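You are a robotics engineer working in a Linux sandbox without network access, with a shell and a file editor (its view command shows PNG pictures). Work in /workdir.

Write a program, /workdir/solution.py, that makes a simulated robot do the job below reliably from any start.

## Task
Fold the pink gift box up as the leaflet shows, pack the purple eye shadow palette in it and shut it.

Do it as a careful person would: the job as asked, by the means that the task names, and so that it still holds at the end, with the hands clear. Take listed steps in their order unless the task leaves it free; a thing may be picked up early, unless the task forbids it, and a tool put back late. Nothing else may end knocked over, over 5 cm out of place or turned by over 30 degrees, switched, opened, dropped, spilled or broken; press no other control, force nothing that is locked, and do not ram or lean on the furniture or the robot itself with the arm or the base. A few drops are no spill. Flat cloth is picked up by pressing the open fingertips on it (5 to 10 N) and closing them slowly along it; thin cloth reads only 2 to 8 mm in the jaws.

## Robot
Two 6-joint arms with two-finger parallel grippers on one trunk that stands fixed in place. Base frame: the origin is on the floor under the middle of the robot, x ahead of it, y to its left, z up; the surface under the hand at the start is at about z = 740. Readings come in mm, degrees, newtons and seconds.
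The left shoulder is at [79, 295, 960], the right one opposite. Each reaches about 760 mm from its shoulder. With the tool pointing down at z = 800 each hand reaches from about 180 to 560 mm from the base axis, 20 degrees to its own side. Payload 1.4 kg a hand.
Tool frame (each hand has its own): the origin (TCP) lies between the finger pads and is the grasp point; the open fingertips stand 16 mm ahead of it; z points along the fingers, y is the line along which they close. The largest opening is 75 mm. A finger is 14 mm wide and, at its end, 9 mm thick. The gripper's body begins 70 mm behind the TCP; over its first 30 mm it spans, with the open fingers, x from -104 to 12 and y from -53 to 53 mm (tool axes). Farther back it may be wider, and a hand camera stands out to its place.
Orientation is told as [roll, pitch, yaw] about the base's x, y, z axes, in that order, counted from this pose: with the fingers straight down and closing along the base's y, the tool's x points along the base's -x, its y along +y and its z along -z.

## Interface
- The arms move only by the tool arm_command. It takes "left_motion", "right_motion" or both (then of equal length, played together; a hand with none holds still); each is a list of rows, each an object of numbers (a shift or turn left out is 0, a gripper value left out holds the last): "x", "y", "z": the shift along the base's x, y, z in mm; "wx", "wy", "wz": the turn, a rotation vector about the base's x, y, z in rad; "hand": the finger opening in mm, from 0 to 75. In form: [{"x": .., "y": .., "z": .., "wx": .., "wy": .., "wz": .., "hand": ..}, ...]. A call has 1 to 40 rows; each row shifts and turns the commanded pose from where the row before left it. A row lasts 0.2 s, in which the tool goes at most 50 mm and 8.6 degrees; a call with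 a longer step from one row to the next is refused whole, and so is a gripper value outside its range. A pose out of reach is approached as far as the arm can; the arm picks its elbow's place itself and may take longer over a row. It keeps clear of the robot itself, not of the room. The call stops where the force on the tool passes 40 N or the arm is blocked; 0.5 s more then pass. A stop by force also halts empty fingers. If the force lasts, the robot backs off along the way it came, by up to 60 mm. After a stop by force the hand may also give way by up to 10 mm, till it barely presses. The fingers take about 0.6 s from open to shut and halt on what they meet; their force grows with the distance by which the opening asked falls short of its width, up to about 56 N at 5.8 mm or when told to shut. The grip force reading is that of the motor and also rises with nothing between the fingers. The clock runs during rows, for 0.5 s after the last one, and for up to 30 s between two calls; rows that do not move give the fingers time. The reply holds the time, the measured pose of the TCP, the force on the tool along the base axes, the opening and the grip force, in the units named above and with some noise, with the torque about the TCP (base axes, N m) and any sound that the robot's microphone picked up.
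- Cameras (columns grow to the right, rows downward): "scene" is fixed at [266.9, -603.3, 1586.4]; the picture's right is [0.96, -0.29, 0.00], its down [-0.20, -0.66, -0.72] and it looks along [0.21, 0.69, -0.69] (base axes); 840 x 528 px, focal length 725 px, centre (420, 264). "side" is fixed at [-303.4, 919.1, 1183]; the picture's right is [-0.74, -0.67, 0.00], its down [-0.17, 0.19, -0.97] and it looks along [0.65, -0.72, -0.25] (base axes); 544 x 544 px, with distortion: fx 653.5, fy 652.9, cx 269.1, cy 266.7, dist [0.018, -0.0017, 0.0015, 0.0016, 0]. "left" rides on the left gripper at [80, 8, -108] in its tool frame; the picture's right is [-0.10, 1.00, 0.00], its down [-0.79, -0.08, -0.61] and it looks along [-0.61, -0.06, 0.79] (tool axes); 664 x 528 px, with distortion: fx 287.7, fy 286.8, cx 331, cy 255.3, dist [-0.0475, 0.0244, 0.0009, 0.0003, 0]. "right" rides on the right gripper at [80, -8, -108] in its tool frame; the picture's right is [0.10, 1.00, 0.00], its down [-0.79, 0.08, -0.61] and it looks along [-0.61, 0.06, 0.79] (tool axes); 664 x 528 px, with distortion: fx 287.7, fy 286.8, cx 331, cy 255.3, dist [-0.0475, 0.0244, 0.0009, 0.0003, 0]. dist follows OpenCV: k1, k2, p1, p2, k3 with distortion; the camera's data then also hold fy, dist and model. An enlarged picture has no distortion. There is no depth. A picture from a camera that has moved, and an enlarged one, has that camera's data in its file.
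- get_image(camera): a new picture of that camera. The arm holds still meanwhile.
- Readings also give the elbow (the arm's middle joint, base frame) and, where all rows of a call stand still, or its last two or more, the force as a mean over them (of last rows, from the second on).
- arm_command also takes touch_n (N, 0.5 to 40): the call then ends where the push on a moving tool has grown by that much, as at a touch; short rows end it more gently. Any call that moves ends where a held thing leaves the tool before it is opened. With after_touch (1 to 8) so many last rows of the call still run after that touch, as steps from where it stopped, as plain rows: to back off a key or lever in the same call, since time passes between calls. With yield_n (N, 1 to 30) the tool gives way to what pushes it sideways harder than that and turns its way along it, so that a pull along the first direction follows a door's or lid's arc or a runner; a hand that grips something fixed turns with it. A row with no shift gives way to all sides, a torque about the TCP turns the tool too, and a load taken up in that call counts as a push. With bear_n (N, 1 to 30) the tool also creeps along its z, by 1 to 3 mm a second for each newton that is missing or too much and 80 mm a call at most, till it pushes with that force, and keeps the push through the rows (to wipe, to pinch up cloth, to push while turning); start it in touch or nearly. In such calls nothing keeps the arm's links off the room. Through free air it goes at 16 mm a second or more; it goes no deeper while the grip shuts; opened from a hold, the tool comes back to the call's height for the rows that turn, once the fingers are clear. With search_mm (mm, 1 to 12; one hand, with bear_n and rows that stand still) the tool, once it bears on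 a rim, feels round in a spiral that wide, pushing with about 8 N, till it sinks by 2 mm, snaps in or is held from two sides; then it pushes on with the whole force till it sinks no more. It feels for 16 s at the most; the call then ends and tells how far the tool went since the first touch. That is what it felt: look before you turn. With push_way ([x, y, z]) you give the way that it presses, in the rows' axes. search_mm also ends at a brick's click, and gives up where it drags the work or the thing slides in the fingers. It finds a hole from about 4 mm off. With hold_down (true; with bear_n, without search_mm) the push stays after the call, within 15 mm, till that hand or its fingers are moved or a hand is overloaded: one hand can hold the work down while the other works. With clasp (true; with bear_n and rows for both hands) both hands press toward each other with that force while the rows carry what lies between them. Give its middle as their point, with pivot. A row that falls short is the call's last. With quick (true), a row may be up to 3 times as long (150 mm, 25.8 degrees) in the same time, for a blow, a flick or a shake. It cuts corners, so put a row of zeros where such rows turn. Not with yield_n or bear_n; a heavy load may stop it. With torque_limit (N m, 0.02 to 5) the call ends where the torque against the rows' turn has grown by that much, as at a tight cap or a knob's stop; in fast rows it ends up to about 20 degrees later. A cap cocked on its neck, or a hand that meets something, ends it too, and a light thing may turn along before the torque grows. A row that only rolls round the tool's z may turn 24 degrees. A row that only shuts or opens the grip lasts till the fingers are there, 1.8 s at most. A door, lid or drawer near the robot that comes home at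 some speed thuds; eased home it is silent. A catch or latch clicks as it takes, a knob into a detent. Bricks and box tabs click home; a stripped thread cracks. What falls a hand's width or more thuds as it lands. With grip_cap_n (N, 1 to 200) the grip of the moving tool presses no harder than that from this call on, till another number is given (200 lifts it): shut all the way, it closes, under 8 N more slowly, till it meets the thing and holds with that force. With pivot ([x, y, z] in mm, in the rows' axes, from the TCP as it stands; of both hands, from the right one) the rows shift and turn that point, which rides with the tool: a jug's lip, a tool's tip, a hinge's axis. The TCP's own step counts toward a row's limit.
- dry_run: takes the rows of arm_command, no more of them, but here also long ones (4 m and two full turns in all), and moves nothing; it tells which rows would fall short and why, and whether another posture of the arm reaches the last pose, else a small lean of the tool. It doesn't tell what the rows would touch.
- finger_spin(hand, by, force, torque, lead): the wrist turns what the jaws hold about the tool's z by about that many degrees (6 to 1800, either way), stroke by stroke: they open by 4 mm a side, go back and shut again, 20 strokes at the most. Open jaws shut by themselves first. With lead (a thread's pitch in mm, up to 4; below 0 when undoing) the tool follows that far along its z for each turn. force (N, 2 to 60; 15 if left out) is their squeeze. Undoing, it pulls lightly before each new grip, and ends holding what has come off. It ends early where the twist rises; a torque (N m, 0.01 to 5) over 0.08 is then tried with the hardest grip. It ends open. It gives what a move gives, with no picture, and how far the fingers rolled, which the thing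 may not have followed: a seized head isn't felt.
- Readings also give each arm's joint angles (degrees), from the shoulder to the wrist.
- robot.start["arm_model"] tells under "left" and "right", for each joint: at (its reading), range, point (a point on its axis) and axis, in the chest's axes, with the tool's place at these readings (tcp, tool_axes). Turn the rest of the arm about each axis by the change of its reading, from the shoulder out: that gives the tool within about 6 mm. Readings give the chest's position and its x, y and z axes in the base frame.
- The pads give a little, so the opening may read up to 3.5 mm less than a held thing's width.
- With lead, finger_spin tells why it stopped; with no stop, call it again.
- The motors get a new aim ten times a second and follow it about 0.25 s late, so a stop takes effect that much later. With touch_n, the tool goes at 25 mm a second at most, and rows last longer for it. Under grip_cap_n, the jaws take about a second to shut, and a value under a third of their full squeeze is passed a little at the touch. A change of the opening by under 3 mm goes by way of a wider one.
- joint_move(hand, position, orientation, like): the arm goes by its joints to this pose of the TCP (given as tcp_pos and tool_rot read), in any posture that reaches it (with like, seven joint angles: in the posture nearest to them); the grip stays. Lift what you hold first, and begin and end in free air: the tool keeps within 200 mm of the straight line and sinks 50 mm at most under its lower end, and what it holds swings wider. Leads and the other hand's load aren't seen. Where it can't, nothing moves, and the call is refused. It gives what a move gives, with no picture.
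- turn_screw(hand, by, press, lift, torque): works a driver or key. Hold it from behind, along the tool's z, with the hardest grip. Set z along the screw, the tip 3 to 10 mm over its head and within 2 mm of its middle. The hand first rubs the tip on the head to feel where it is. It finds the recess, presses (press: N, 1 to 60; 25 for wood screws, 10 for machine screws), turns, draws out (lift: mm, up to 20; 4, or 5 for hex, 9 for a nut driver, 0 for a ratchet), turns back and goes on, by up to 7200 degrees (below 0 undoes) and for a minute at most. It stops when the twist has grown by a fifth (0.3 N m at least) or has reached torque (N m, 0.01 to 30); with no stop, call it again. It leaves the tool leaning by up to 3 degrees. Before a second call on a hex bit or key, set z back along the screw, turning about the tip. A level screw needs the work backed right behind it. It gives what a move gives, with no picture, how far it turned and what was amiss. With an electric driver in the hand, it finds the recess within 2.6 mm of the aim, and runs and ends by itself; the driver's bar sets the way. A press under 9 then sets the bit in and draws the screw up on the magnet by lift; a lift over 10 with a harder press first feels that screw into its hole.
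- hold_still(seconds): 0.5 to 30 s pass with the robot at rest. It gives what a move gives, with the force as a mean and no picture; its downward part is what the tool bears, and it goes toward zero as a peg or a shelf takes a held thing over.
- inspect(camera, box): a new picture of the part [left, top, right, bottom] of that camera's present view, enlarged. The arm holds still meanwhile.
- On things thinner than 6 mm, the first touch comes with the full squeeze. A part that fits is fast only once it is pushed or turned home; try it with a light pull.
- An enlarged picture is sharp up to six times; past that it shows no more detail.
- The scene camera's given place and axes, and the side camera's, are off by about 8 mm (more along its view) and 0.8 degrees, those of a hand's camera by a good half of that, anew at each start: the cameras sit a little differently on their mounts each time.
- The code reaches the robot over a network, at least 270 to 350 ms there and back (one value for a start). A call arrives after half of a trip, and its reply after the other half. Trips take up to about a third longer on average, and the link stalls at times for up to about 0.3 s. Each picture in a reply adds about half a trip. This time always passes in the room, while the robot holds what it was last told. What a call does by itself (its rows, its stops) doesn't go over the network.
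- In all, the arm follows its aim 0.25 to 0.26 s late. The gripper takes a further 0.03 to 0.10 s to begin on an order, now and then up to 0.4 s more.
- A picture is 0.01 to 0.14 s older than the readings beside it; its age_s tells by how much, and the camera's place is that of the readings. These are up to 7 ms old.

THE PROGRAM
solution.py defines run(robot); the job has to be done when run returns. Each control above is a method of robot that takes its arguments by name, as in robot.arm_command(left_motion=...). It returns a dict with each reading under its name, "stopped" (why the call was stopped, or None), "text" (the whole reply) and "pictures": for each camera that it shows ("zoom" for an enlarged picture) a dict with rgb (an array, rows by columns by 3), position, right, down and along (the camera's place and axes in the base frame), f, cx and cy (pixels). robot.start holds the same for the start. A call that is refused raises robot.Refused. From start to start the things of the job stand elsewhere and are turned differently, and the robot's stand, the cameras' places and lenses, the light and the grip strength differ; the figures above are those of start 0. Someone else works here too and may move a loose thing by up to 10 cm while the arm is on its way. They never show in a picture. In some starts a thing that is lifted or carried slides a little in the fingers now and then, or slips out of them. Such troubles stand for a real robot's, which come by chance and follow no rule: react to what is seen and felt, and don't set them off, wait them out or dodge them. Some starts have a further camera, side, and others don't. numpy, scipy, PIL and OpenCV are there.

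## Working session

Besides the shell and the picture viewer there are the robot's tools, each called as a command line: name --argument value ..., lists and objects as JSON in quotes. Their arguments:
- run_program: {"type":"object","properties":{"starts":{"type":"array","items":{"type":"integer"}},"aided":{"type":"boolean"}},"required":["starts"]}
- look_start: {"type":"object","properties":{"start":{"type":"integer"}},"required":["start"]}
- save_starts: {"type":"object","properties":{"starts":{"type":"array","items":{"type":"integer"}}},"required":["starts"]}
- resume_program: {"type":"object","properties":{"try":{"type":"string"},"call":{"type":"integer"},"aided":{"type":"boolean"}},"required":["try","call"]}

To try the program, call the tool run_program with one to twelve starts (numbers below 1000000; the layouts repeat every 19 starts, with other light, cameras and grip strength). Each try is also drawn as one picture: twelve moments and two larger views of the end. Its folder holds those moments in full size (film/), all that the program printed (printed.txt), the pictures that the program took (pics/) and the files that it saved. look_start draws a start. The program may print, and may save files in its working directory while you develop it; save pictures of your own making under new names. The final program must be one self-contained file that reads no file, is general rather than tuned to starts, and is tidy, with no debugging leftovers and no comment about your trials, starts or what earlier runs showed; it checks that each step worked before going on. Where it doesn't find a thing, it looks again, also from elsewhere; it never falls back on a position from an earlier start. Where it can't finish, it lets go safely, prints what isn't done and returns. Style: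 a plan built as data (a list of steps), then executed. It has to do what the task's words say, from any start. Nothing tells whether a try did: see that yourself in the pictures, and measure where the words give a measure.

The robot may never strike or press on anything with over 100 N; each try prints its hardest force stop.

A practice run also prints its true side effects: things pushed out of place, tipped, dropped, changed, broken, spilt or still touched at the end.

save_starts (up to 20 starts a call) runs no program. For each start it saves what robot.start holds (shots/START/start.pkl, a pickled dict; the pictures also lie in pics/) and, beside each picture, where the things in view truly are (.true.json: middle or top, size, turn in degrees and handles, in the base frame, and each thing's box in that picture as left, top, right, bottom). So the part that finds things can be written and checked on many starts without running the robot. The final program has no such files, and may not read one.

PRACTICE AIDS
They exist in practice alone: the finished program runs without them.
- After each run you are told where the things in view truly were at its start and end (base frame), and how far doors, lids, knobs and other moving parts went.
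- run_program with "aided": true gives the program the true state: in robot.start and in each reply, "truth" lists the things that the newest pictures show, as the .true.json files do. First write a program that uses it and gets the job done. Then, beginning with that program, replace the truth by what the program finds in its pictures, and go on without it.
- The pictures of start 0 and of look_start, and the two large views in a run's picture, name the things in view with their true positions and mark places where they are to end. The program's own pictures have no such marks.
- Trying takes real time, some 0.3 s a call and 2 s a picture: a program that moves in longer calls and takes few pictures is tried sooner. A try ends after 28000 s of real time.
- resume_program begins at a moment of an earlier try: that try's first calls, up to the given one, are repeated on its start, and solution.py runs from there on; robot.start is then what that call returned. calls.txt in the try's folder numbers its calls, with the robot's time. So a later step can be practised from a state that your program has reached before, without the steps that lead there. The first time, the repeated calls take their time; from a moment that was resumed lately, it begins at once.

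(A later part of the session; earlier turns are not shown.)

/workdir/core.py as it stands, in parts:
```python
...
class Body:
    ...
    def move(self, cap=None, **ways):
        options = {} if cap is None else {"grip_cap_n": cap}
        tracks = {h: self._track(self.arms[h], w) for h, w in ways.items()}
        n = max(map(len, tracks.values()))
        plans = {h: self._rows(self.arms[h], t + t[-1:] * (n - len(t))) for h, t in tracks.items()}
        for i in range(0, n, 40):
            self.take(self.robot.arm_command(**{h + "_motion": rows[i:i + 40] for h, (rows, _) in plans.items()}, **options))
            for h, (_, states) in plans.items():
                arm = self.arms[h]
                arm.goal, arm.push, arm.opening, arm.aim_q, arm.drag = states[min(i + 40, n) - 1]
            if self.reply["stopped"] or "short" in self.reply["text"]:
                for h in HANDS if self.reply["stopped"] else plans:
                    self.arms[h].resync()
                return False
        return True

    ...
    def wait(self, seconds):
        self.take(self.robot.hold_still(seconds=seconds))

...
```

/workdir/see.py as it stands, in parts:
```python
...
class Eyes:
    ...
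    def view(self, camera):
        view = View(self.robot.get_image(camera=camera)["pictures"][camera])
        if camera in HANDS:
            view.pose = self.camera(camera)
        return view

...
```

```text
truly, parts that move: pink gift box inner wall turns from 90 (shut) to 0 (open) degrees: 0 at the start, 0 to 107.4 on the way, 89.8 at the end; pink gift box wall top turns from 90 (shut) to 0 (open) degrees: -0 at the start, -0.3 to 98 on the way, 89.2 at the end; pink gift box front wall turns from 90 (shut) to 0 (open) degrees: -0 at the start, -0.9 to 91 on the way, 89.3 at the end; pink gift box right front ear turns from 90 (shut) to 0 (open) degrees: -0 at the start, -7.4 to 132.5 on the way, 89.5 at the end; pink gift box left front ear turns from 90 (shut) to 0 (open) degrees: -0 at the start, -9 to 133.1 on the way, 89.5 at the end; pink gift box right side turns from 90 (shut) to 0 (open) degrees: -0 at the start, -0 to 137.9 on the way, 89.8 at the end; pink gift box left side turns from 90 (shut) to 0 (open) degrees: -0 at the start, -0 to 138.7 on the way, 89.4 at the end; pink gift box back wall turns from 90 (shut) to 0 (open) degrees: -0 at the start, -1.3 to 90.6 on the way, 87.1 at the end
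The box is folded, the palette is in it and the lid is shut.

start 218: the program ran to its end; ended at 1515 s after 574 calls; force stops 0; side effects: none; picture: runs/061_start218/film.png
truly, at the start (base frame, mm): pink gift box middle [454.0, 136.0, 741.0], turned -83.0 degrees; purple eye shadow palette middle [440.0, -57.0, 749.0], turned 33.0 degrees; pink gift box inside top [455.0, 136.0, 743.0], turned -83.0 degrees; pink gift box left front ear middle [362.0, 224.0, 741.0], turned to -0.0 degrees (shut 90.0, open 0.0); pink gift box wall top middle [351.0, 124.0, 741.0], turned to -0.0 degrees (shut 90.0, open 0.0); pink gift box front wall middle [376.0, 127.0, 741.0], turned to -0.0 degrees (shut 90.0, open 0.0); pink gift box inner wall middle [327.0, 121.0, 741.0], turned to 0.0 degrees (shut 90.0, open 0.0); pink gift box left side middle [442.0, 233.0, 741.0], turned to -0.0 degrees (shut 90.0, open 0.0); folded lilac t-shirt middle [469.0, -334.0, 769.0], turned -89.0 degrees; pink gift box right front ear middle [385.0, 29.0, 741.0], turned to -0.0 degrees (shut 90.0, open 0.0); pink gift box right side middle [465.0, 38.0, 741.0], turned to -0.0 degrees (shut 90.0, open 0.0); pink gift box left back ear middle [519.0, 242.0, 741.0], turned to 0.0 degrees (shut 90.0, open 0.0); folded lilac t-shirt middle [486.0, -329.0, 749.0], turned -91.0 degrees; pink gift box back wall middle [531.0, 145.0, 741.0], turned to -0.0 degrees (shut 90.0, open 0.0); pink gift box right back ear middle [542.0, 48.0, 741.0], turned to 0.0 degrees (shut 90.0, open 0.0); pink gift box left lid wing middle [596.0, 241.0, 741.0], turned to 0.0 degrees (shut 90.0, open 0.0)
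truly, at the end (base frame, mm): pink gift box middle [369.0, 44.0, 741.0], turned -4.0 degrees; purple eye shadow palette middle [363.0, 46.0, 752.0], turned -4.0 degrees; pink gift box inside top [369.0, 45.0, 743.0], turned -4.0 degrees; folded lilac t-shirt middle [469.0, -334.0, 769.0], turned -89.0 degrees; folded lilac t-shirt middle [486.0, -329.0, 749.0], turned -91.0 degrees; pink gift box left back ear middle [320.0, 101.0, 763.0], turned to 89.4 degrees (shut 90.0, open 0.0); pink gift box back wall middle [373.0, 101.0, 763.0], turned to 87.1 degrees (shut 90.0, open 0.0); pink gift box right back ear middle [425.0, 93.0, 763.0], turned to 89.3 degrees (shut 90.0, open 0.0); pink gift box wall top middle [365.0, -10.0, 785.0], turned to 87.3 degrees (shut 90.0, open 0.0); pink gift box lid middle [369.0, 51.0, 783.0], turned to 94.0 degrees (shut 90.0, open 0.0); pink gift box front wall middle [365.0, -13.0, 763.0], turned to 89.3 degrees (shut 90.0, open 0.0); pink gift box left lid wing middle [297.0, 54.0, 768.0], turned to 89.6 degrees (shut 90.0, open 0.0); pink gift box left front ear middle [315.0, -6.0, 763.0], turned to 89.5 degrees (shut 90.0, open 0.0); pink gift box inner wall middle [365.0, -6.0, 764.0], turned to 91.8 degrees (shut 90.0, open 0.0); pink gift box lid flap middle [365.0, -1.0, 765.0], turned to 85.5 degrees (shut 90.0, open 0.0); pink gift box left side middle [292.0, 49.0, 763.0], turned to 89.3 degrees (shut 90.0, open 0.0)
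truly, parts that move: pink gift box left front ear turns from 90 (shut) to 0 (open) degrees: -0 at the start, -9.2 to 134.4 on the way, 89.5 at the end; pink gift box wall top turns from 90 (shut) to 0 (open) degrees: -0 at the start, -0.3 to 99.5 on the way, 87.3 at the end; pink gift box front wall turns from 90 (shut) to 0 (open) degrees: -0 at the start, -1.1 to 90.6 on the way, 89.3 at the end; pink gift box inner wall turns from 90 (shut) to 0 (open) degrees: 0 at the start, 0 to 110.5 on the way, 91.8 at the end; pink gift box left side turns from 90 (shut) to 0 (open) degrees: -0 at the start, -0 to 138.8 on the way, 89.3 at the end; pink gift box right front ear turns from 90 (shut) to 0 (open) degrees: -0 at the start, -7.3 to 133.4 on the way, 89.5 at the end; pink gift box right side turns from 90 (shut) to 0 (open) degrees: -0 at the start, -0 to 137.9 on the way, 89.7 at the end; pink gift box left back ear turns from 90 (shut) to 0 (open) degrees: 0 at the start, -9.2 to 155.1 on the way, 89.4 at the end
stand the back wall up: the left arm cannot reach [401. 241. 944.]
The box is folded, the palette is in it and the lid is shut.

start 219: the program ran to its end; ended at 1943 s after 704 calls; force stops 0; side effects: none; picture: runs/061_start219/film.png
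truly, at the start (base frame, mm): pink gift box middle [517.0, 168.0, 741.0], turned 160.0 degrees; purple eye shadow palette middle [614.0, -155.0, 749.0], turned -30.0 degrees; pink gift box inside top [517.0, 166.0, 743.0], turned 160.0 degrees; pink gift box right side middle [425.0, 201.0, 741.0], turned to -0.0 degrees (shut 90.0, open 0.0); pink gift box right back ear middle [399.0, 128.0, 741.0], turned to 0.0 degrees (shut 90.0, open 0.0); pink gift box right front ear middle [452.0, 276.0, 741.0], turned to -0.0 degrees (shut 90.0, open 0.0); pink gift box right lid wing middle [383.0, 52.0, 741.0], turned to 0.0 degrees (shut 90.0, open 0.0); pink gift box back wall middle [491.0, 94.0, 741.0], turned to -0.0 degrees (shut 90.0, open 0.0); folded lilac t-shirt middle [519.0, -434.0, 769.0], turned -89.0 degrees; pink gift box front wall middle [543.0, 242.0, 741.0], turned to -0.0 degrees (shut 90.0, open 0.0); pink gift box lid middle [466.0, 25.0, 741.0], turned to -0.0 degrees (shut 90.0, open 0.0); pink gift box wall top middle [552.0, 265.0, 741.0], turned to -0.0 degrees (shut 90.0, open 0.0); folded lilac t-shirt middle [536.0, -429.0, 749.0], turned -91.0 degrees; pink gift box inner wall middle [560.0, 288.0, 741.0], turned to 0.0 degrees (shut 90.0, open 0.0); pink gift box lid flap middle [444.0, -39.0, 741.0], turned to 0.0 degrees (shut 90.0, open 0.0); pink gift box left side middle [610.0, 135.0, 741.0], turned to -0.0 degrees (shut 90.0, open 0.0)
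truly, at the end (base frame, mm): pink gift box middle [379.0, 37.0, 741.0], turned -4.0 degrees; purple eye shadow palette middle [570.0, -158.0, 749.0], turned -61.0 degrees; pink gift box inside top [379.0, 38.0, 743.0], turned -4.0 degrees; pink gift box lid flap middle [396.0, 256.0, 742.0], turned to 1.0 degrees (shut 90.0, open 0.0); pink gift box left lid wing middle [304.0, 197.0, 742.0], turned to 0.6 degrees (shut 90.0, open 0.0); pink gift box lid middle [391.0, 188.0, 742.0], turned to 0.1 degrees (shut 90.0, open 0.0); pink gift box wall top middle [373.0, -47.0, 779.0], turned to 27.7 degrees (shut 90.0, open 0.0); pink gift box right lid wing middle [478.0, 183.0, 742.0], turned to 0.4 degrees (shut 90.0, open 0.0); pink gift box inner wall middle [374.0, -28.0, 790.0], turned to 78.5 degrees (shut 90.0, open 0.0); pink gift box left back ear middle [328.0, 94.0, 766.0], turned to 89.3 degrees (shut 90.0, open 0.0); pink gift box back wall middle [385.0, 115.0, 742.0], turned to 0.0 degrees (shut 90.0, open 0.0); pink gift box front wall middle [374.0, -33.0, 758.0], turned to 51.6 degrees (shut 90.0, open 0.0); pink gift box left front ear middle [322.0, -17.0, 767.0], turned to 80.4 degrees (shut 90.0, open 0.0); pink gift box right back ear middle [439.0, 88.0, 766.0], turned to 84.8 degrees (shut 90.0, open 0.0); folded lilac t-shirt middle [519.0, -434.0, 769.0], turned -89.0 degrees; pink gift box right front ear middle [428.0, -25.0, 767.0], turned to 80.6 degrees (shut 90.0, open 0.0)
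truly, parts that move: pink gift box right side turns from 90 (shut) to 0 (open) degrees: -0 at the start, -0 to 137.7 on the way, 81.6 at the end; pink gift box right back ear turns from 90 (shut) to 0 (open) degrees: 0 at the start, -6.9 to 152.2 on the way, 84.8 at the end; pink gift box right front ear turns from 90 (shut) to 0 (open) degrees: -0 at the start, -6.9 to 132.7 on the way, 80.6 at the end; pink gift box right lid wing turns from 90 (shut) to 0 (open) degrees: 0 at the start, 0 to 0.5 on the way, 0.4 at the end; pink gift box back wall turns from 90 (shut) to 0 (open) degrees: -0 at the start, -10.6 to 3 on the way, 0 at the end; pink gift box front wall turns from 90 (shut) to 0 (open) degrees: -0 at the start, -0.7 to 91.2 on the way, 51.6 at the end; pink gift box lid turns from 90 (shut) to 0 (open) degrees: -0 at the start, -3.7 to 1.2 on the way, 0.1 at the end; pink gift box wall top turns from 90 (shut) to 0 (open) degrees: -0 at the start, -0.5 to 96.7 on the way, 27.7 at the end
roll the front wall over the ears and click it home: a move was stopped
roll the front wall over the ears and click it home: a move was stopped
roll the front wall over the ears and click it home: a move was stopped
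roll the front wall over the ears and click it home: a move was stopped
roll the front wall over the ears and click it home: a move was stopped
roll the front wall over the ears and click it home: a move was stopped
roll the front wall over the ears and click it home: a move was stopped
roll the front wall over the ears and click it home: a move was stopped
roll the front wall over the ears and click it home: a move was stopped
roll the front wall over the ears and click it home: a move was stopped
Stopped, because it did not work in 18 tries. Not done: roll the front wall over the ears and click it home; stand the back wall up; fold the right wing in; fold the left wing in; fold the flap in; pack the palette; shut the lid.

start 220: the program ran to its end; ended at 1283 s after 447 calls; force stops 0; side effects: none; picture: runs/061_start220/film.png
truly, at the start (base frame, mm): pink gift box middle [536.0, 79.0, 741.0], turned 73.0 degrees; purple eye shadow palette middle [511.0, -124.0, 749.0], turned -180.0 degrees; pink gift box inside top [535.0, 80.0, 743.0], turned 73.0 degrees; pink gift box lid flap middle [327.0, 145.0, 741.0], turned to 0.0 degrees (shut 90.0, open 0.0); pink gift box lid middle [392.0, 124.0, 741.0], turned to -0.0 degrees (shut 90.0, open 0.0); folded lilac t-shirt middle [469.0, -384.0, 769.0], turned -89.0 degrees; pink gift box left lid wing middle [364.0, 42.0, 741.0], turned to 0.0 degrees (shut 90.0, open 0.0); pink gift box right lid wing middle [416.0, 209.0, 741.0], turned to 0.0 degrees (shut 90.0, open 0.0); folded lilac t-shirt middle [486.0, -379.0, 749.0], turned -91.0 degrees; pink gift box back wall middle [462.0, 103.0, 741.0], turned to -0.0 degrees (shut 90.0, open 0.0); pink gift box left back ear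 middle [433.0, 9.0, 741.0], turned to 0.0 degrees (shut 90.0, open 0.0); pink gift box right back ear middle [492.0, 196.0, 741.0], turned to 0.0 degrees (shut 90.0, open 0.0); pink gift box left side middle [507.0, -14.0, 741.0], turned to -0.0 degrees (shut 90.0, open 0.0); pink gift box right side middle [566.0, 173.0, 741.0], turned to -0.0 degrees (shut 90.0, open 0.0); pink gift box front wall middle [611.0, 56.0, 741.0], turned to -0.0 degrees (shut 90.0, open 0.0); pink gift box left front ear middle [584.0, -38.0, 741.0], turned to -0.0 degrees (shut 90.0, open 0.0)
truly, at the end (base frame, mm): pink gift box middle [376.0, 42.0, 741.0], turned -6.0 degrees; purple eye shadow palette middle [372.0, 46.0, 752.0], turned 174.0 degrees; pink gift box inside top [376.0, 44.0, 743.0], turned -6.0 degrees; folded lilac t-shirt middle [469.0, -384.0, 769.0], turned -89.0 degrees; pink gift box left back ear middle [329.0, 101.0, 763.0], turned to 89.4 degrees (shut 90.0, open 0.0); folded lilac t-shirt middle [486.0, -379.0, 749.0], turned -91.0 degrees; pink gift box back wall middle [382.0, 100.0, 763.0], turned to 87.2 degrees (shut 90.0, open 0.0); pink gift box wall top middle [370.0, -11.0, 785.0], turned to 88.8 degrees (shut 90.0, open 0.0); pink gift box right back ear middle [433.0, 90.0, 763.0], turned to 89.3 degrees (shut 90.0, open 0.0); pink gift box lid middle [376.0, 49.0, 783.0], turned to 94.3 degrees (shut 90.0, open 0.0); pink gift box front wall middle [369.0, -14.0, 763.0], turned to 89.3 degrees (shut 90.0, open 0.0); pink gift box left lid wing middle [304.0, 55.0, 768.0], turned to 89.6 degrees (shut 90.0, open 0.0); pink gift box left front ear middle [320.0, -5.0, 763.0], turned to 89.5 degrees (shut 90.0, open 0.0); pink gift box inner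 wall middle [370.0, -7.0, 763.0], turned to 90.2 degrees (shut 90.0, open 0.0); pink gift box lid flap middle [371.0, -3.0, 765.0], turned to 85.2 degrees (shut 90.0, open 0.0); pink gift box left side middle [299.0, 51.0, 763.0], turned to 89.4 degrees (shut 90.0, open 0.0)
truly, parts that move: pink gift box lid flap turns from 90 (shut) to 0 (open) degrees: 0 at the start, -11.4 to 139.2 on the way, 85.2 at the end; pink gift box lid turns from 90 (shut) to 0 (open) degrees: -0 at the start, -1.6 to 94.5 on the way, 94.3 at the end; pink gift box left lid wing turns from 90 (shut) to 0 (open) degrees: 0 at the start, -0.5 to 151.8 on the way, 89.6 at the end; pink gift box right lid wing turns from 90 (shut) to 0 (open) degrees: 0 at the start, -0.5 to 152.2 on the way, 89.9 at the end; pink gift box back wall turns from 90 (shut) to 0 (open) degrees: -0 at the start, -0.5 to 90.6 on the way, 87.2 at the end; pink gift box left back ear turns from 90 (shut) to 0 (open) degrees: 0 at the start, -9.2 to 154.5 on the way, 89.4 at the end; pink gift box right back ear turns from 90 (shut) to 0 (open) degrees: 0 at the start, -6.8 to 152.5 on the way, 89.3 at the end; pink gift box left side turns from 90 (shut) to 0 (open) degrees: -0 at the start, -0 to 138.8 on the way, 89.4 at the end
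lift the inner wall: the fingers missed the edge
The box is folded, the palette is in it and the lid is shut.

start 221: the program ran to its end; ended at 1277 s after 436 calls; force stops 1, the hardest at 40 N; side effects: none; picture: runs/061_start221/film.png
truly, at the start (base frame, mm): pink gift box middle [532.0, 152.0, 741.0], turned 77.0 degrees; purple eye shadow palette middle [531.0, -70.0, 749.0], turned -16.0 degrees; pink gift box inside top [531.0, 152.0, 743.0], turned 77.0 degrees; pink gift box lid flap middle [318.0, 200.0, 741.0], turned to 0.0 degrees (shut 90.0, open 0.0); pink gift box left lid wing middle [363.0, 100.0, 741.0], turned to 0.0 degrees (shut 90.0, open 0.0); pink gift box lid middle [385.0, 185.0, 741.0], turned to -0.0 degrees (shut 90.0, open 0.0); folded lilac t-shirt middle [469.0, -334.0, 769.0], turned -89.0 degrees; pink gift box right lid wing middle [402.0, 271.0, 741.0], turned to 0.0 degrees (shut 90.0, open 0.0); pink gift box left back ear middle [435.0, 73.0, 741.0], turned to 0.0 degrees (shut 90.0, open 0.0); pink gift box back wall middle [456.0, 169.0, 741.0], turned to -0.0 degrees (shut 90.0, open 0.0); folded lilac t-shirt middle [486.0, -329.0, 749.0], turned -91.0 degrees; pink gift box right back ear middle [478.0, 264.0, 741.0], turned to 0.0 degrees (shut 90.0, open 0.0); pink gift box left side middle [511.0, 56.0, 741.0], turned to -0.0 degrees (shut 90.0, open 0.0); pink gift box right side middle [554.0, 247.0, 741.0], turned to -0.0 degrees (shut 90.0, open 0.0); pink gift box front wall middle [609.0, 134.0, 741.0], turned to -0.0 degrees (shut 90.0, open 0.0); pink gift box left front ear middle [589.0, 38.0, 741.0], turned to -0.0 degrees (shut 90.0, open 0.0)
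truly, at the end (base frame, mm): pink gift box middle [367.0, 39.0, 741.0], turned -5.0 degrees; purple eye shadow palette middle [366.0, 40.0, 752.0], turned -4.0 degrees; pink gift box inside top [367.0, 41.0, 743.0], turned -5.0 degrees; folded lilac t-shirt middle [469.0, -334.0, 769.0], turned -89.0 degrees; folded lilac t-shirt middle [486.0, -329.0, 749.0], turned -91.0 degrees; pink gift box left back ear middle [319.0, 96.0, 763.0], turned to 89.3 degrees (shut 90.0, open 0.0); pink gift box back wall middle [372.0, 96.0, 763.0], turned to 87.1 degrees (shut 90.0, open 0.0); pink gift box wall top middle [363.0, -14.0, 785.0], turned to 89.4 degrees (shut 90.0, open 0.0); pink gift box right back ear middle [423.0, 88.0, 763.0], turned to 89.3 degrees (shut 90.0, open 0.0); pink gift box front wall middle [362.0, -18.0, 763.0], turned to 89.3 degrees (shut 90.0, open 0.0); pink gift box lid middle [368.0, 46.0, 784.0], turned to 93.9 degrees (shut 90.0, open 0.0); pink gift box left front ear middle [313.0, -10.0, 763.0], turned to 89.5 degrees (shut 90.0, open 0.0); pink gift box inner wall middle [363.0, -11.0, 763.0], turned to 89.6 degrees (shut 90.0, open 0.0); pink gift box lid flap middle [363.0, -6.0, 766.0], turned to 85.6 degrees (shut 90.0, open 0.0); pink gift box right front ear middle [412.0, -18.0, 763.0], turned to 89.5 degrees (shut 90.0, open 0.0); pink gift box left lid wing middle [296.0, 49.0, 768.0], turned to 90.1 degrees (shut 90.0, open 0.0)
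truly, parts that move: pink gift box lid flap turns from 90 (shut) to 0 (open) degrees: 0 at the start, -9.5 to 138.6 on the way, 85.6 at the end; pink gift box left lid wing turns from 90 (shut) to 0 (open) degrees: 0 at the start, -1 to 152.4 on the way, 90.1 at the end; pink gift box lid turns from 90 (shut) to 0 (open) degrees: -0 at the start, -2.6 to 94.1 on the way, 93.9 at the end; pink gift box right lid wing turns from 90 (shut) to 0 (open) degrees: 0 at the start, -0.4 to 151.5 on the way, 89.6 at the end; pink gift box left back ear turns from 90 (shut) to 0 (open) degrees: 0 at the start, -8.2 to 155.5 on the way, 89.3 at the end; pink gift box back wall turns from 90 (shut) to 0 (open) degrees: -0 at the start, -1 to 90.6 on the way, 87.1 at the end; pink gift box right back ear turns from 90 (shut) to 0 (open) degrees: 0 at the start, -8.6 to 152.3 on the way, 89.3 at the end; pink gift box left side turns from 90 (shut) to 0 (open) degrees: -0 at the start, -0 to 138.3 on the way, 89.3 at the end
The box is folded, the palette is in it and the lid is shut.

start 222: the program ran to its end; ended at 1359 s after 473 calls; force stops 1, the hardest at 40 N; side effects: none; picture: runs/061_start222/film.png
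truly, at the start (base frame, mm): pink gift box middle [422.0, 172.0, 741.0], turned -52.0 degrees; purple eye shadow palette middle [438.0, -26.0, 749.0], turned 172.0 degrees; pink gift box inside top [424.0, 173.0, 743.0], turned -52.0 degrees; pink gift box left side middle [361.0, 249.0, 741.0], turned to -0.0 degrees (shut 90.0, open 0.0); pink gift box left front ear middle [298.0, 199.0, 741.0], turned to -0.0 degrees (shut 90.0, open 0.0); folded lilac t-shirt middle [419.0, -334.0, 769.0], turned -89.0 degrees; pink gift box left back ear middle [422.0, 297.0, 741.0], turned to 0.0 degrees (shut 90.0, open 0.0); pink gift box front wall middle [361.0, 124.0, 741.0], turned to -0.0 degrees (shut 90.0, open 0.0); folded lilac t-shirt middle [436.0, -329.0, 749.0], turned -91.0 degrees; pink gift box wall top middle [341.0, 108.0, 741.0], turned to -0.0 degrees (shut 90.0, open 0.0); pink gift box back wall middle [484.0, 221.0, 741.0], turned to -0.0 degrees (shut 90.0, open 0.0); pink gift box inner wall middle [322.0, 93.0, 741.0], turned to 0.0 degrees (shut 90.0, open 0.0); pink gift box left lid wing middle [489.0, 336.0, 741.0], turned to 0.0 degrees (shut 90.0, open 0.0); pink gift box lid middle [541.0, 266.0, 741.0], turned to -0.0 degrees (shut 90.0, open 0.0); pink gift box right side middle [483.0, 95.0, 741.0], turned to -0.0 degrees (shut 90.0, open 0.0); pink gift box right front ear middle [420.0, 45.0, 741.0], turned to -0.0 degrees (shut 90.0, open 0.0)
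truly, at the end (base frame, mm): pink gift box middle [377.0, 36.0, 741.0], turned -4.0 degrees; purple eye shadow palette middle [373.0, 35.0, 752.0], turned 176.0 degrees; pink gift box inside top [378.0, 37.0, 743.0], turned -4.0 degrees; folded lilac t-shirt middle [419.0, -334.0, 769.0], turned -89.0 degrees; folded lilac t-shirt middle [436.0, -329.0, 749.0], turned -91.0 degrees; pink gift box left back ear middle [329.0, 93.0, 763.0], turned to 89.3 degrees (shut 90.0, open 0.0); pink gift box back wall middle [382.0, 93.0, 763.0], turned to 87.1 degrees (shut 90.0, open 0.0); pink gift box wall top middle [373.0, -18.0, 785.0], turned to 84.4 degrees (shut 90.0, open 0.0); pink gift box right back ear middle [433.0, 85.0, 763.0], turned to 89.3 degrees (shut 90.0, open 0.0); pink gift box front wall middle [373.0, -21.0, 763.0], turned to 89.3 degrees (shut 90.0, open 0.0); pink gift box lid middle [378.0, 43.0, 783.0], turned to 94.2 degrees (shut 90.0, open 0.0); pink gift box left front ear middle [324.0, -14.0, 763.0], turned to 89.5 degrees (shut 90.0, open 0.0); pink gift box inner wall middle [374.0, -14.0, 764.0], turned to 94.6 degrees (shut 90.0, open 0.0); pink gift box lid flap middle [374.0, -9.0, 765.0], turned to 85.4 degrees (shut 90.0, open 0.0); pink gift box left lid wing middle [306.0, 46.0, 768.0], turned to 90.0 degrees (shut 90.0, open 0.0); pink gift box right front ear middle [423.0, -21.0, 763.0], turned to 89.5 degrees (shut 90.0, open 0.0)
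truly, parts that move: pink gift box left side turns from 90 (shut) to 0 (open) degrees: -0 at the start, -0 to 138 on the way, 89.4 at the end; pink gift box left front ear turns from 90 (shut) to 0 (open) degrees: -0 at the start, -7.5 to 134 on the way, 89.5 at the end; pink gift box left back ear turns from 90 (shut) to 0 (open) degrees: 0 at the start, -7.5 to 155.1 on the way, 89.3 at the end; pink gift box front wall turns from 90 (shut) to 0 (open) degrees: -0 at the start, -2 to 90.8 on the way, 89.3 at the end; pink gift box wall top turns from 90 (shut) to 0 (open) degrees: -0 at the start, -0.3 to 91.6 on the way, 84.4 at the end; pink gift box back wall turns from 90 (shut) to 0 (open) degrees: -0 at the start, -0.9 to 90.6 on the way, 87.1 at the end; pink gift box inner wall turns from 90 (shut) to 0 (open) degrees: 0 at the start, 0 to 109 on the way, 94.6 at the end; pink gift box left lid wing turns from 90 (shut) to 0 (open) degrees: 0 at the start, -0.9 to 152 on the way, 90 at the end
raise the front wall: a move was stopped
The box is folded, the palette is in it and the lid is shut.

start 223: the program ran to its end; ended at 1418 s after 521 calls; force stops 0; side effects: none; picture: runs/061_start223/film.png
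truly, at the start (base frame, mm): pink gift box middle [420.0, 82.0, 741.0], turned -128.0 degrees; purple eye shadow palette middle [325.0, -142.0, 749.0], turned 160.0 degrees; pink gift box inside top [421.0, 81.0, 743.0], turned -128.0 degrees; pink gift box inner wall middle [319.0, 160.0, 741.0], turned to 0.0 degrees (shut 90.0, open 0.0); pink gift box wall top middle [338.0, 145.0, 741.0], turned to -0.0 degrees (shut 90.0, open 0.0); pink gift box front wall middle [358.0, 130.0, 741.0], turned to -0.0 degrees (shut 90.0, open 0.0); pink gift box right front ear middle [296.0, 54.0, 741.0], turned to -0.0 degrees (shut 90.0, open 0.0); pink gift box left front ear middle [416.0, 209.0, 741.0], turned to -0.0 degrees (shut 90.0, open 0.0); pink gift box right side middle [360.0, 5.0, 741.0], turned to -0.0 degrees (shut 90.0, open 0.0); pink gift box right back ear middle [421.0, -43.0, 741.0], turned to 0.0 degrees (shut 90.0, open 0.0); pink gift box left side middle [480.0, 160.0, 741.0], turned to -0.0 degrees (shut 90.0, open 0.0); pink gift box back wall middle [482.0, 34.0, 741.0], turned to -0.0 degrees (shut 90.0, open 0.0); pink gift box right lid wing middle [488.0, -81.0, 741.0], turned to 0.0 degrees (shut 90.0, open 0.0); pink gift box left back ear middle [541.0, 112.0, 741.0], turned to 0.0 degrees (shut 90.0, open 0.0); pink gift box lid middle [539.0, -10.0, 741.0], turned to -0.0 degrees (shut 90.0, open 0.0); pink gift box left lid wing middle [595.0, 57.0, 741.0], turned to 0.0 degrees (shut 90.0, open 0.0)
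truly, at the end (base frame, mm): pink gift box middle [375.0, 36.0, 741.0], turned -7.0 degrees; purple eye shadow palette middle [377.0, 38.0, 752.0], turned 173.0 degrees; pink gift box inside top [375.0, 38.0, 743.0], turned -7.0 degrees; folded lilac t-shirt middle [419.0, -384.0, 769.0], turned -89.0 degrees; folded lilac t-shirt middle [436.0, -379.0, 749.0], turned -91.0 degrees; pink gift box left back ear middle [329.0, 96.0, 763.0], turned to 89.3 degrees (shut 90.0, open 0.0); pink gift box back wall middle [382.0, 94.0, 763.0], turned to 87.1 degrees (shut 90.0, open 0.0); pink gift box wall top middle [369.0, -17.0, 785.0], turned to 89.6 degrees (shut 90.0, open 0.0); pink gift box right back ear middle [433.0, 84.0, 763.0], turned to 89.3 degrees (shut 90.0, open 0.0); pink gift box lid middle [376.0, 43.0, 784.0], turned to 93.8 degrees (shut 90.0, open 0.0); pink gift box front wall middle [369.0, -20.0, 763.0], turned to 89.3 degrees (shut 90.0, open 0.0); pink gift box left lid wing middle [304.0, 50.0, 768.0], turned to 89.3 degrees (shut 90.0, open 0.0); pink gift box left front ear middle [320.0, -11.0, 763.0], turned to 89.5 degrees (shut 90.0, open 0.0); pink gift box inner wall middle [369.0, -13.0, 763.0], turned to 89.5 degrees (shut 90.0, open 0.0); pink gift box lid flap middle [370.0, -8.0, 766.0], turned to 85.7 degrees (shut 90.0, open 0.0); pink gift box left side middle [299.0, 45.0, 763.0], turned to 89.3 degrees (shut 90.0, open 0.0)
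truly, parts that move: pink gift box inner wall turns from 90 (shut) to 0 (open) degrees: 0 at the start, 0 to 105.4 on the way, 89.5 at the end; pink gift box wall top turns from 90 (shut) to 0 (open) degrees: -0 at the start, -0 to 96.9 on the way, 89.6 at the end; pink gift box front wall turns from 90 (shut) to 0 (open) degrees: -0 at the start, -2.4 to 91.1 on the way, 89.3 at the end; pink gift box right front ear turns from 90 (shut) to 0 (open) degrees: -0 at the start, -5.5 to 132.6 on the way, 89.5 at the end; pink gift box left front ear turns from 90 (shut) to 0 (open) degrees: -0 at the start, -8.2 to 133.4 on the way, 89.5 at the end; pink gift box right side turns from 90 (shut) to 0 (open) degrees: -0 at the start, -0 to 137 on the way, 89.8 at the end; pink gift box right back ear turns from 90 (shut) to 0 (open) degrees: 0 at the start, -5.5 to 152.9 on the way, 89.3 at the end; pink gift box left side turns from 90 (shut) to 0 (open) degrees: -0 at the start, -0 to 138.3 on the way, 89.3 at the end
put the palette aside: the fingers do not hold the palette
The box is folded, the palette is in it and the lid is shut.

start 224: the program ran to its end; ended at 1320 s after 456 calls; force stops 0; side effects: none; picture: runs/061_start224/film.png
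truly, at the start (base frame, mm): pink gift box middle [429.0, 185.0, 741.0], turned 82.0 degrees; purple eye shadow palette middle [258.0, -57.0, 749.0], turned 150.0 degrees; pink gift box inside top [428.0, 186.0, 743.0], turned 82.0 degrees; pink gift box left back ear middle [339.0, 99.0, 741.0], turned to 0.0 degrees (shut 90.0, open 0.0); pink gift box left lid wing middle [265.0, 120.0, 741.0], turned to 0.0 degrees (shut 90.0, open 0.0); pink gift box lid middle [279.0, 207.0, 741.0], turned to -0.0 degrees (shut 90.0, open 0.0); pink gift box right lid wing middle [289.0, 294.0, 741.0], turned to 0.0 degrees (shut 90.0, open 0.0); pink gift box back wall middle [352.0, 196.0, 741.0], turned to -0.0 degrees (shut 90.0, open 0.0); pink gift box right back ear middle [366.0, 293.0, 741.0], turned to 0.0 degrees (shut 90.0, open 0.0); pink gift box lid flap middle [212.0, 216.0, 741.0], turned to 0.0 degrees (shut 90.0, open 0.0); pink gift box left side middle [415.0, 88.0, 741.0], turned to -0.0 degrees (shut 90.0, open 0.0); pink gift box right side middle [443.0, 283.0, 741.0], turned to -0.0 degrees (shut 90.0, open 0.0); pink gift box left front ear middle [495.0, 77.0, 741.0], turned to -0.0 degrees (shut 90.0, open 0.0); pink gift box front wall middle [507.0, 174.0, 741.0], turned to -0.0 degrees (shut 90.0, open 0.0); pink gift box right front ear middle [523.0, 271.0, 741.0], turned to -0.0 degrees (shut 90.0, open 0.0); pink gift box wall top middle [531.0, 171.0, 741.0], turned to -0.0 degrees (shut 90.0, open 0.0)
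truly, at the end (base frame, mm): pink gift box middle [377.0, 34.0, 741.0], turned -4.0 degrees; purple eye shadow palette middle [372.0, 36.0, 752.0], turned -5.0 degrees; pink gift box inside top [377.0, 36.0, 743.0], turned -4.0 degrees; folded lilac t-shirt middle [369.0, -334.0, 769.0], turned -89.0 degrees; folded lilac t-shirt middle [386.0, -329.0, 749.0], turned -91.0 degrees; pink gift box left back ear middle [329.0, 91.0, 763.0], turned to 89.3 degrees (shut 90.0, open 0.0); pink gift box back wall middle [381.0, 92.0, 763.0], turned to 87.1 degrees (shut 90.0, open 0.0); pink gift box wall top middle [373.0, -19.0, 785.0], turned to 90.2 degrees (shut 90.0, open 0.0); pink gift box front wall middle [373.0, -23.0, 763.0], turned to 89.3 degrees (shut 90.0, open 0.0); pink gift box right back ear middle [433.0, 83.0, 763.0], turned to 89.3 degrees (shut 90.0, open 0.0); pink gift box left front ear middle [324.0, -16.0, 763.0], turned to 89.5 degrees (shut 90.0, open 0.0); pink gift box inner wall middle [373.0, -16.0, 763.0], turned to 88.9 degrees (shut 90.0, open 0.0); pink gift box lid flap middle [374.0, -11.0, 765.0], turned to 85.5 degrees (shut 90.0, open 0.0); pink gift box right front ear middle [422.0, -23.0, 763.0], turned to 89.5 degrees (shut 90.0, open 0.0); pink gift box lid middle [378.0, 41.0, 783.0], turned to 93.9 degrees (shut 90.0, open 0.0); pink gift box left lid wing middle [305.0, 44.0, 768.0], turned to 89.2 degrees (shut 90.0, open 0.0)
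truly, parts that move: pink gift box left back ear turns from 90 (shut) to 0 (open) degrees: 0 at the start, -8.7 to 154.8 on the way, 89.3 at the end; pink gift box left lid wing turns from 90 (shut) to 0 (open) degrees: 0 at the start, -1.2 to 151.5 on the way, 89.2 at the end; pink gift box lid turns from 90 (shut) to 0 (open) degrees: -0 at the start, -1.4 to 94.1 on the way, 93.9 at the end; pink gift box right lid wing turns from 90 (shut) to 0 (open) degrees: 0 at the start, -0.9 to 151.7 on the way, 89.4 at the end; pink gift box back wall turns from 90 (shut) to 0 (open) degrees: -0 at the start, -1.5 to 90.6 on the way, 87.1 at the end; pink gift box right back ear turns from 90 (shut) to 0 (open) degrees: 0 at the start, -8.2 to 152.4 on the way, 89.3 at the end; pink gift box lid flap turns from 90 (shut) to 0 (open) degrees: 0 at the start, -9.9 to 139.9 on the way, 85.5 at the end; pink gift box left side turns from 90 (shut) to 0 (open) degrees: -0 at the start, -0 to 139.3 on the way, 89.3 at the end
The box is folded, the palette is in it and the lid is shut.

start 225: the program ran to its end; ended at 1439 s after 524 calls; force stops 0; side effects: none; picture: runs/061_start225/film.png
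truly, at the start (base frame, mm): pink gift box middle [382.0, 210.0, 741.0], turned -126.0 degrees; purple eye shadow palette middle [445.0, -50.0, 749.0], turned -145.0 degrees; pink gift box inside top [384.0, 209.0, 743.0], turned -126.0 degrees; pink gift box inner wall middle [279.0, 285.0, 741.0], turned to 0.0 degrees (shut 90.0, open 0.0); folded lilac t-shirt middle [419.0, -334.0, 769.0], turned -89.0 degrees; pink gift box wall top middle [299.0, 271.0, 741.0], turned to -0.0 degrees (shut 90.0, open 0.0); pink gift box front wall middle [319.0, 256.0, 741.0], turned to -0.0 degrees (shut 90.0, open 0.0); pink gift box left front ear middle [374.0, 337.0, 741.0], turned to -0.0 degrees (shut 90.0, open 0.0); folded lilac t-shirt middle [436.0, -329.0, 749.0], turned -91.0 degrees; pink gift box left side middle [440.0, 290.0, 741.0], turned to -0.0 degrees (shut 90.0, open 0.0); pink gift box right front ear middle [260.0, 178.0, 741.0], turned to -0.0 degrees (shut 90.0, open 0.0); pink gift box right side middle [325.0, 131.0, 741.0], turned to -0.0 degrees (shut 90.0, open 0.0); pink gift box back wall middle [446.0, 165.0, 741.0], turned to -0.0 degrees (shut 90.0, open 0.0); pink gift box left back ear middle [503.0, 245.0, 741.0], turned to 0.0 degrees (shut 90.0, open 0.0); pink gift box right back ear middle [388.0, 86.0, 741.0], turned to 0.0 degrees (shut 90.0, open 0.0); pink gift box lid middle [505.0, 122.0, 741.0], turned to -0.0 degrees (shut 90.0, open 0.0)
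truly, at the end (base frame, mm): pink gift box middle [380.0, 42.0, 741.0], turned -6.0 degrees; purple eye shadow palette middle [375.0, 43.0, 752.0], turned 174.0 degrees; pink gift box inside top [380.0, 43.0, 743.0], turned -6.0 degrees; folded lilac t-shirt middle [419.0, -334.0, 769.0], turned -89.0 degrees; folded lilac t-shirt middle [436.0, -329.0, 749.0], turned -91.0 degrees; pink gift box left back ear middle [334.0, 101.0, 763.0], turned to 89.3 degrees (shut 90.0, open 0.0); pink gift box back wall middle [386.0, 99.0, 763.0], turned to 87.1 degrees (shut 90.0, open 0.0); pink gift box right back ear middle [437.0, 89.0, 763.0], turned to 89.3 degrees (shut 90.0, open 0.0); pink gift box wall top middle [374.0, -11.0, 785.0], turned to 89.8 degrees (shut 90.0, open 0.0); pink gift box lid middle [381.0, 49.0, 783.0], turned to 94.0 degrees (shut 90.0, open 0.0); pink gift box left lid wing middle [309.0, 55.0, 768.0], turned to 89.6 degrees (shut 90.0, open 0.0); pink gift box front wall middle [374.0, -15.0, 763.0], turned to 89.3 degrees (shut 90.0, open 0.0); pink gift box left front ear middle [325.0, -6.0, 763.0], turned to 89.5 degrees (shut 90.0, open 0.0); pink gift box inner wall middle [374.0, -8.0, 763.0], turned to 89.3 degrees (shut 90.0, open 0.0); pink gift box left side middle [304.0, 50.0, 763.0], turned to 89.4 degrees (shut 90.0, open 0.0); pink gift box lid flap middle [375.0, -3.0, 765.0], turned to 85.4 degrees (shut 90.0, open 0.0)
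truly, parts that move: pink gift box inner wall turns from 90 (shut) to 0 (open) degrees: 0 at the start, 0 to 102 on the way, 89.3 at the end; pink gift box wall top turns from 90 (shut) to 0 (open) degrees: -0 at the start, -0.1 to 96.9 on the way, 89.8 at the end; pink gift box front wall turns from 90 (shut) to 0 (open) degrees: -0 at the start, -2.1 to 91.6 on the way, 89.3 at the end; pink gift box left front ear turns from 90 (shut) to 0 (open) degrees: -0 at the start, -7.6 to 134.3 on the way, 89.5 at the end; pink gift box left side turns from 90 (shut) to 0 (open) degrees: -0 at the start, -0 to 138 on the way, 89.4 at the end; pink gift box right front ear turns from 90 (shut) to 0 (open) degrees: -0 at the start, -5.7 to 132.9 on the way, 89.5 at the end; pink gift box right side turns from 90 (shut) to 0 (open) degrees: -0 at the start, -0 to 137.1 on the way, 90 at the end; pink gift box back wall turns from 90 (shut) to 0 (open) degrees: -0 at the start, -0.8 to 90.6 on the way, 87.1 at the end
lift the inner wall: the fingers missed the edge
The box is folded, the palette is in it and the lid is shut.

start 231: the program ran to its end; ended at 678 s after 255 calls; force stops 1, the hardest at 40 N; side effects: none; picture: runs/061_start231/film.png
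truly, at the start (base frame, mm): pink gift box middle [273.0, 123.0, 741.0], turned -31.0 degrees; purple eye shadow palette middle [321.0, -181.0, 749.0], turned 144.0 degrees; pink gift box inside top [273.0, 125.0, 743.0], turned -31.0 degrees; pink gift box back wall middle [313.0, 190.0, 741.0], turned to -0.0 degrees (shut 90.0, open 0.0); pink gift box right front ear middle [315.0, 4.0, 741.0], turned to -0.0 degrees (shut 90.0, open 0.0); pink gift box inner wall middle [207.0, 14.0, 741.0], turned to 0.0 degrees (shut 90.0, open 0.0); pink gift box wall top middle [219.0, 35.0, 741.0], turned to -0.0 degrees (shut 90.0, open 0.0); pink gift box left back ear middle [229.0, 240.0, 741.0], turned to 0.0 degrees (shut 90.0, open 0.0); pink gift box front wall middle [232.0, 56.0, 741.0], turned to -0.0 degrees (shut 90.0, open 0.0); pink gift box left side middle [189.0, 174.0, 741.0], turned to -0.0 degrees (shut 90.0, open 0.0); pink gift box lid middle [351.0, 253.0, 741.0], turned to -0.0 degrees (shut 90.0, open 0.0); pink gift box right back ear middle [396.0, 139.0, 741.0], turned to 0.0 degrees (shut 90.0, open 0.0); pink gift box right side middle [357.0, 72.0, 741.0], turned to -0.0 degrees (shut 90.0, open 0.0); pink gift box left lid wing middle [277.0, 300.0, 741.0], turned to 0.0 degrees (shut 90.0, open 0.0); pink gift box right lid wing middle [427.0, 210.0, 741.0], turned to 0.0 degrees (shut 90.0, open 0.0); pink gift box left front ear middle [147.0, 105.0, 741.0], turned to -0.0 degrees (shut 90.0, open 0.0)
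truly, at the end (base frame, mm): pink gift box middle [186.0, 226.0, 741.0], turned -51.0 degrees; purple eye shadow palette middle [323.0, -181.0, 749.0], turned -1.0 degrees; pink gift box inside top [187.0, 227.0, 743.0], turned -51.0 degrees; pink gift box lid middle [303.0, 321.0, 742.0], turned to -0.0 degrees (shut 90.0, open 0.0); pink gift box lid flap middle [357.0, 364.0, 742.0], turned to -0.0 degrees (shut 90.0, open 0.0); pink gift box right lid wing middle [360.0, 254.0, 742.0], turned to 0.2 degrees (shut 90.0, open 0.0); pink gift box right back ear middle [299.0, 208.0, 761.0], turned to -0.2 degrees (shut 90.0, open 0.0); pink gift box back wall middle [247.0, 275.0, 742.0], turned to 0.0 degrees (shut 90.0, open 0.0); pink gift box left lid wing middle [250.0, 390.0, 742.0], turned to 0.2 degrees (shut 90.0, open 0.0); folded lilac t-shirt middle [369.0, -434.0, 769.0], turned -89.0 degrees; pink gift box right side middle [239.0, 160.0, 761.0], turned to 67.2 degrees (shut 90.0, open 0.0); pink gift box left back ear middle [185.0, 351.0, 742.0], turned to 0.3 degrees (shut 90.0, open 0.0); folded lilac t-shirt middle [386.0, -429.0, 749.0], turned -91.0 degrees; lilac t-shirt middle [448.0, 550.0, 788.0]; white washing basket middle [426.0, 543.0, 785.0], turned 180.0 degrees; pink gift box left side middle [124.0, 302.0, 742.0], turned to 0.4 degrees (shut 90.0, open 0.0)
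truly, parts that move: pink gift box back wall turns from 90 (shut) to 0 (open) degrees: -0 at the start, -0 to 0.4 on the way, 0 at the end; pink gift box right front ear turns from 90 (shut) to 0 (open) degrees: -0 at the start, -1.5 to -0 on the way, -0.9 at the end; pink gift box inner wall turns from 90 (shut) to 0 (open) degrees: 0 at the start, 0 to 0 on the way, -0 at the end; pink gift box wall top turns from 90 (shut) to 0 (open) degrees: -0 at the start, -0 to -0 on the way, -0 at the end; pink gift box left back ear turns from 90 (shut) to 0 (open) degrees: 0 at the start, 0 to 0.4 on the way, 0.3 at the end; pink gift box front wall turns from 90 (shut) to 0 (open) degrees: -0 at the start, -0 to 0.3 on the way, 0.1 at the end; pink gift box left side turns from 90 (shut) to 0 (open) degrees: -0 at the start, -0 to 1.1 on the way, 0.4 at the end; pink gift box lid turns from 90 (shut) to 0 (open) degrees: -0 at the start, -0.2 to -0 on the way, -0 at the end
fold the first side up: a move was stopped
fold the first side up: a move was stopped
fold the first side up: a move was stopped
fold the first side up: a move was stopped
fold the first side up: a move was stopped
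fold the first side up: a move was stopped
fold the first side up: a move was stopped
fold the first side up: a move was stopped
fold the first side up: a move was stopped
fold the first side up: a move was stopped
fold the first side up: a move was stopped
fold the first side up: a move was stopped
fold the first side up: a move was stopped
fold the first side up: a move was stopped
fold the first side up: a move was stopped
Stopped, because it did not work in 20 tries. Not done: fold the first side up; fold the left side up; fold the right side up; turn the left front ear in; turn the right front ear in; turn the left back ear in; turn the right back ear in; lift the inner wall; raise the front wall; crease the top of the front wall; roll the front wall over the ears and click it home; stand the back wall up; fold the right wing in; fold the left wing in; fold the flap in; pack the palette; shut the lid.
```

```bash
cd /workdir; for s in 215 219 231; do ls runs/061_start$s; ls runs/061_start$s/pics/*.png | wc -l; done; ls runs/061_start231/pics/*.png | sed 's/.*\///; s/.png//' | tr '\n' ' '; awk '{printf "%s:%s:%s ", $1,$2,$4}' runs/061_start231/calls.txt | sed 's/arm_command/a/g; s/get_image/G/g; s/inspect/I/g; s/dry_run/d/g; s/hold_still/h/g'
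```

```text
calls.txt
film
film.png
pics
printed.txt
solution.py
111
calls.txt
film
film.png
pics
printed.txt
solution.py
125
calls.txt
film
film.png
pics
printed.txt
solution.py
76
000_left 000_right 000_scene 000_side 004_scene 007_scene 016_scene 019_left 021_left 024_left 026_left 029_left 031_left 034_left 036_left 040_right 043_right 045_right 048_right 050_right 053_right 055_right 058_right 063_zoom 064_zoom 089_zoom 090_zoom 091_zoom 092_zoom 093_zoom 094_zoom 095_right 100_right 114_zoom 115_zoom 116_right 127_zoom 128_zoom 140_zoom 141_zoom 153_zoom 154_zoom 164_zoom 166_zoom 175_zoom 176_zoom 184_zoom 185_zoom 192_zoom 193_zoom 200_zoom 201_zoom 208_zoom 209_zoom 216_zoom 217_zoom 224_zoom 225_zoom 232_zoom 233_zoom 240_zoom 241_zoom 248_zoom 249_zoom 255_zoom 256_zoom 263_zoom 264_zoom 272_zoom 273_zoom 279_zoom 280_zoom 287_zoom 288_zoom 298_zoom 299_zoom 1:4.4:a 2:8.9:a 3:9.2:G 4:10.1:d 5:13.9:a 6:14.2:G 7:17.1:a 8:19.6:a 9:22.0:a 10:23.6:a 11:24.8:a 12:28.7:a 13:29.2:G 14:38.4:a 15:38.8:G 16:42.5:a 17:42.8:G 18:45.6:a 19:45.9:G 20:48.3:a 21:48.7:G 22:53.8:a 23:54.1:G 24:56.5:a 25:56.8:G 26:59.5:a 27:59.9:G 28:63.5:a 29:63.9:G 30:67.5:a 31:71.2:a 32:71.5:G 33:74.4:a 34:74.8:G 35:78.0:a 36:78.3:G 37:81.0:a 38:81.4:G 39:85.0:a 40:85.3:G 41:88.3:a 42:88.7:G 43:92.1:a 44:92.5:G 45:94.8:a 46:95.2:G 47:101.2:a 48:105.0:a 49:106.0:a 50:106.4:I 51:107.2:I 52:111.6:a 53:112.9:a 54:114.3:a 55:115.7:a 56:117.3:a 57:120.0:a 58:121.1:a 59:124.9:a 60:129.2:a 61:130.5:a 62:131.9:a 63:133.6:a 64:135.3:a 65:138.0:a 66:139.1:a 67:143.2:a 68:146.1:a 69:147.1:a 70:147.4:I 71:148.0:I 72:148.7:I 73:149.2:I 74:150.9:I 75:151.4:I 76:152.8:G 77:156.2:d 78:156.6:d 79:160.3:a 80:160.6:G 81:162.2:a 82:166.1:a 83:172.9:a 84:174.0:a 85:175.1:a 86:176.1:a 87:178.3:a 88:180.1:a 89:181.8:a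 90:185.8:a 91:186.1:I 92:186.7:I 93:187.8:G 94:192.0:a 95:194.2:a 96:201.7:a 97:203.9:a 98:207.0:a 99:210.0:a 100:212.1:a 101:215.5:a 102:215.8:I 103:216.4:I 104:222.0:a 105:224.6:a 106:232.1:a 107:234.1:a 108:239.9:a 109:241.5:a 110:244.2:a 111:247.7:a 112:248.7:a 113:249.0:I 114:249.5:I 115:252.1:a 116:255.4:a 117:259.3:a 118:266.7:a 119:275.6:h 120:278.0:a 121:280.3:a 122:281.8:a 123:285.0:a 124:285.3:I 125:285.9:I 126:293.2:a 127:296.2:a 128:303.7:a 129:305.7:a 130:310.0:a 131:311.7:a 132:313.6:a 133:319.6:a 134:319.9:I 135:320.4:I 136:328.1:a 137:331.6:a 138:333.9:a 139:335.9:a 140:337.6:a 141:343.2:a 142:344.3:a 143:344.7:I 144:345.2:I 145:352.3:a 146:355.7:a 147:358.8:a 148:360.6:a 149:362.2:a 150:368.2:a 151:368.5:I 152:369.0:I 153:376.4:a 154:379.9:a 155:381.5:a 156:383.1:a 157:389.0:a 158:389.3:I 159:389.9:I 160:396.5:a 161:399.9:a 162:401.6:a 163:403.2:a 164:409.2:a 165:409.5:I 166:410.1:I 167:416.9:a 168:420.3:a 169:422.0:a 170:423.6:a 171:429.5:a 172:429.8:I 173:430.4:I 174:437.1:a 175:440.3:a 176:441.9:a 177:443.6:a 178:449.5:a 179:449.9:I 180:450.4:I 181:457.0:a 182:460.3:a 183:462.0:a 184:463.6:a 185:469.5:a 186:469.9:I 187:470.4:I 188:477.6:a 189:481.0:a 190:483.2:a 191:485.5:a 192:487.1:a 193:493.0:a 194:493.3:I 195:493.8:I 196:501.0:a 197:504.4:a 198:506.1:a 199:507.7:a 200:513.6:a 201:513.9:I 202:514.4:I 203:521.3:a 204:525.0:a 205:526.6:a 206:528.2:a 207:534.1:a 208:534.5:I 209:535.0:I 210:541.6:a 211:544.9:a 212:546.5:a 213:548.1:a 214:554.0:a 215:554.4:I 216:554.9:I 217:561.5:a 218:564.8:a 219:566.4:a 220:568.0:a 221:573.9:a 222:574.2:I 223:574.8:I 224:581.5:a 225:585.1:a 226:587.4:a 227:589.7:a 228:591.4:a 229:597.3:a 230:597.6:I 231:598.1:I 232:605.0:a 233:608.3:a 234:610.0:a 235:611.6:a 236:617.5:a 237:617.8:I 238:618.3:I 239:625.0:a 240:628.5:a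 241:630.1:a 242:631.7:a 243:637.6:a 244:637.9:I 245:638.7:I 246:645.3:a 247:648.8:a 248:656.2:a 249:665.0:h 250:667.5:a 251:669.9:a 252:671.3:a 253:676.6:a 254:676.9:I 255:677.4:I 
```

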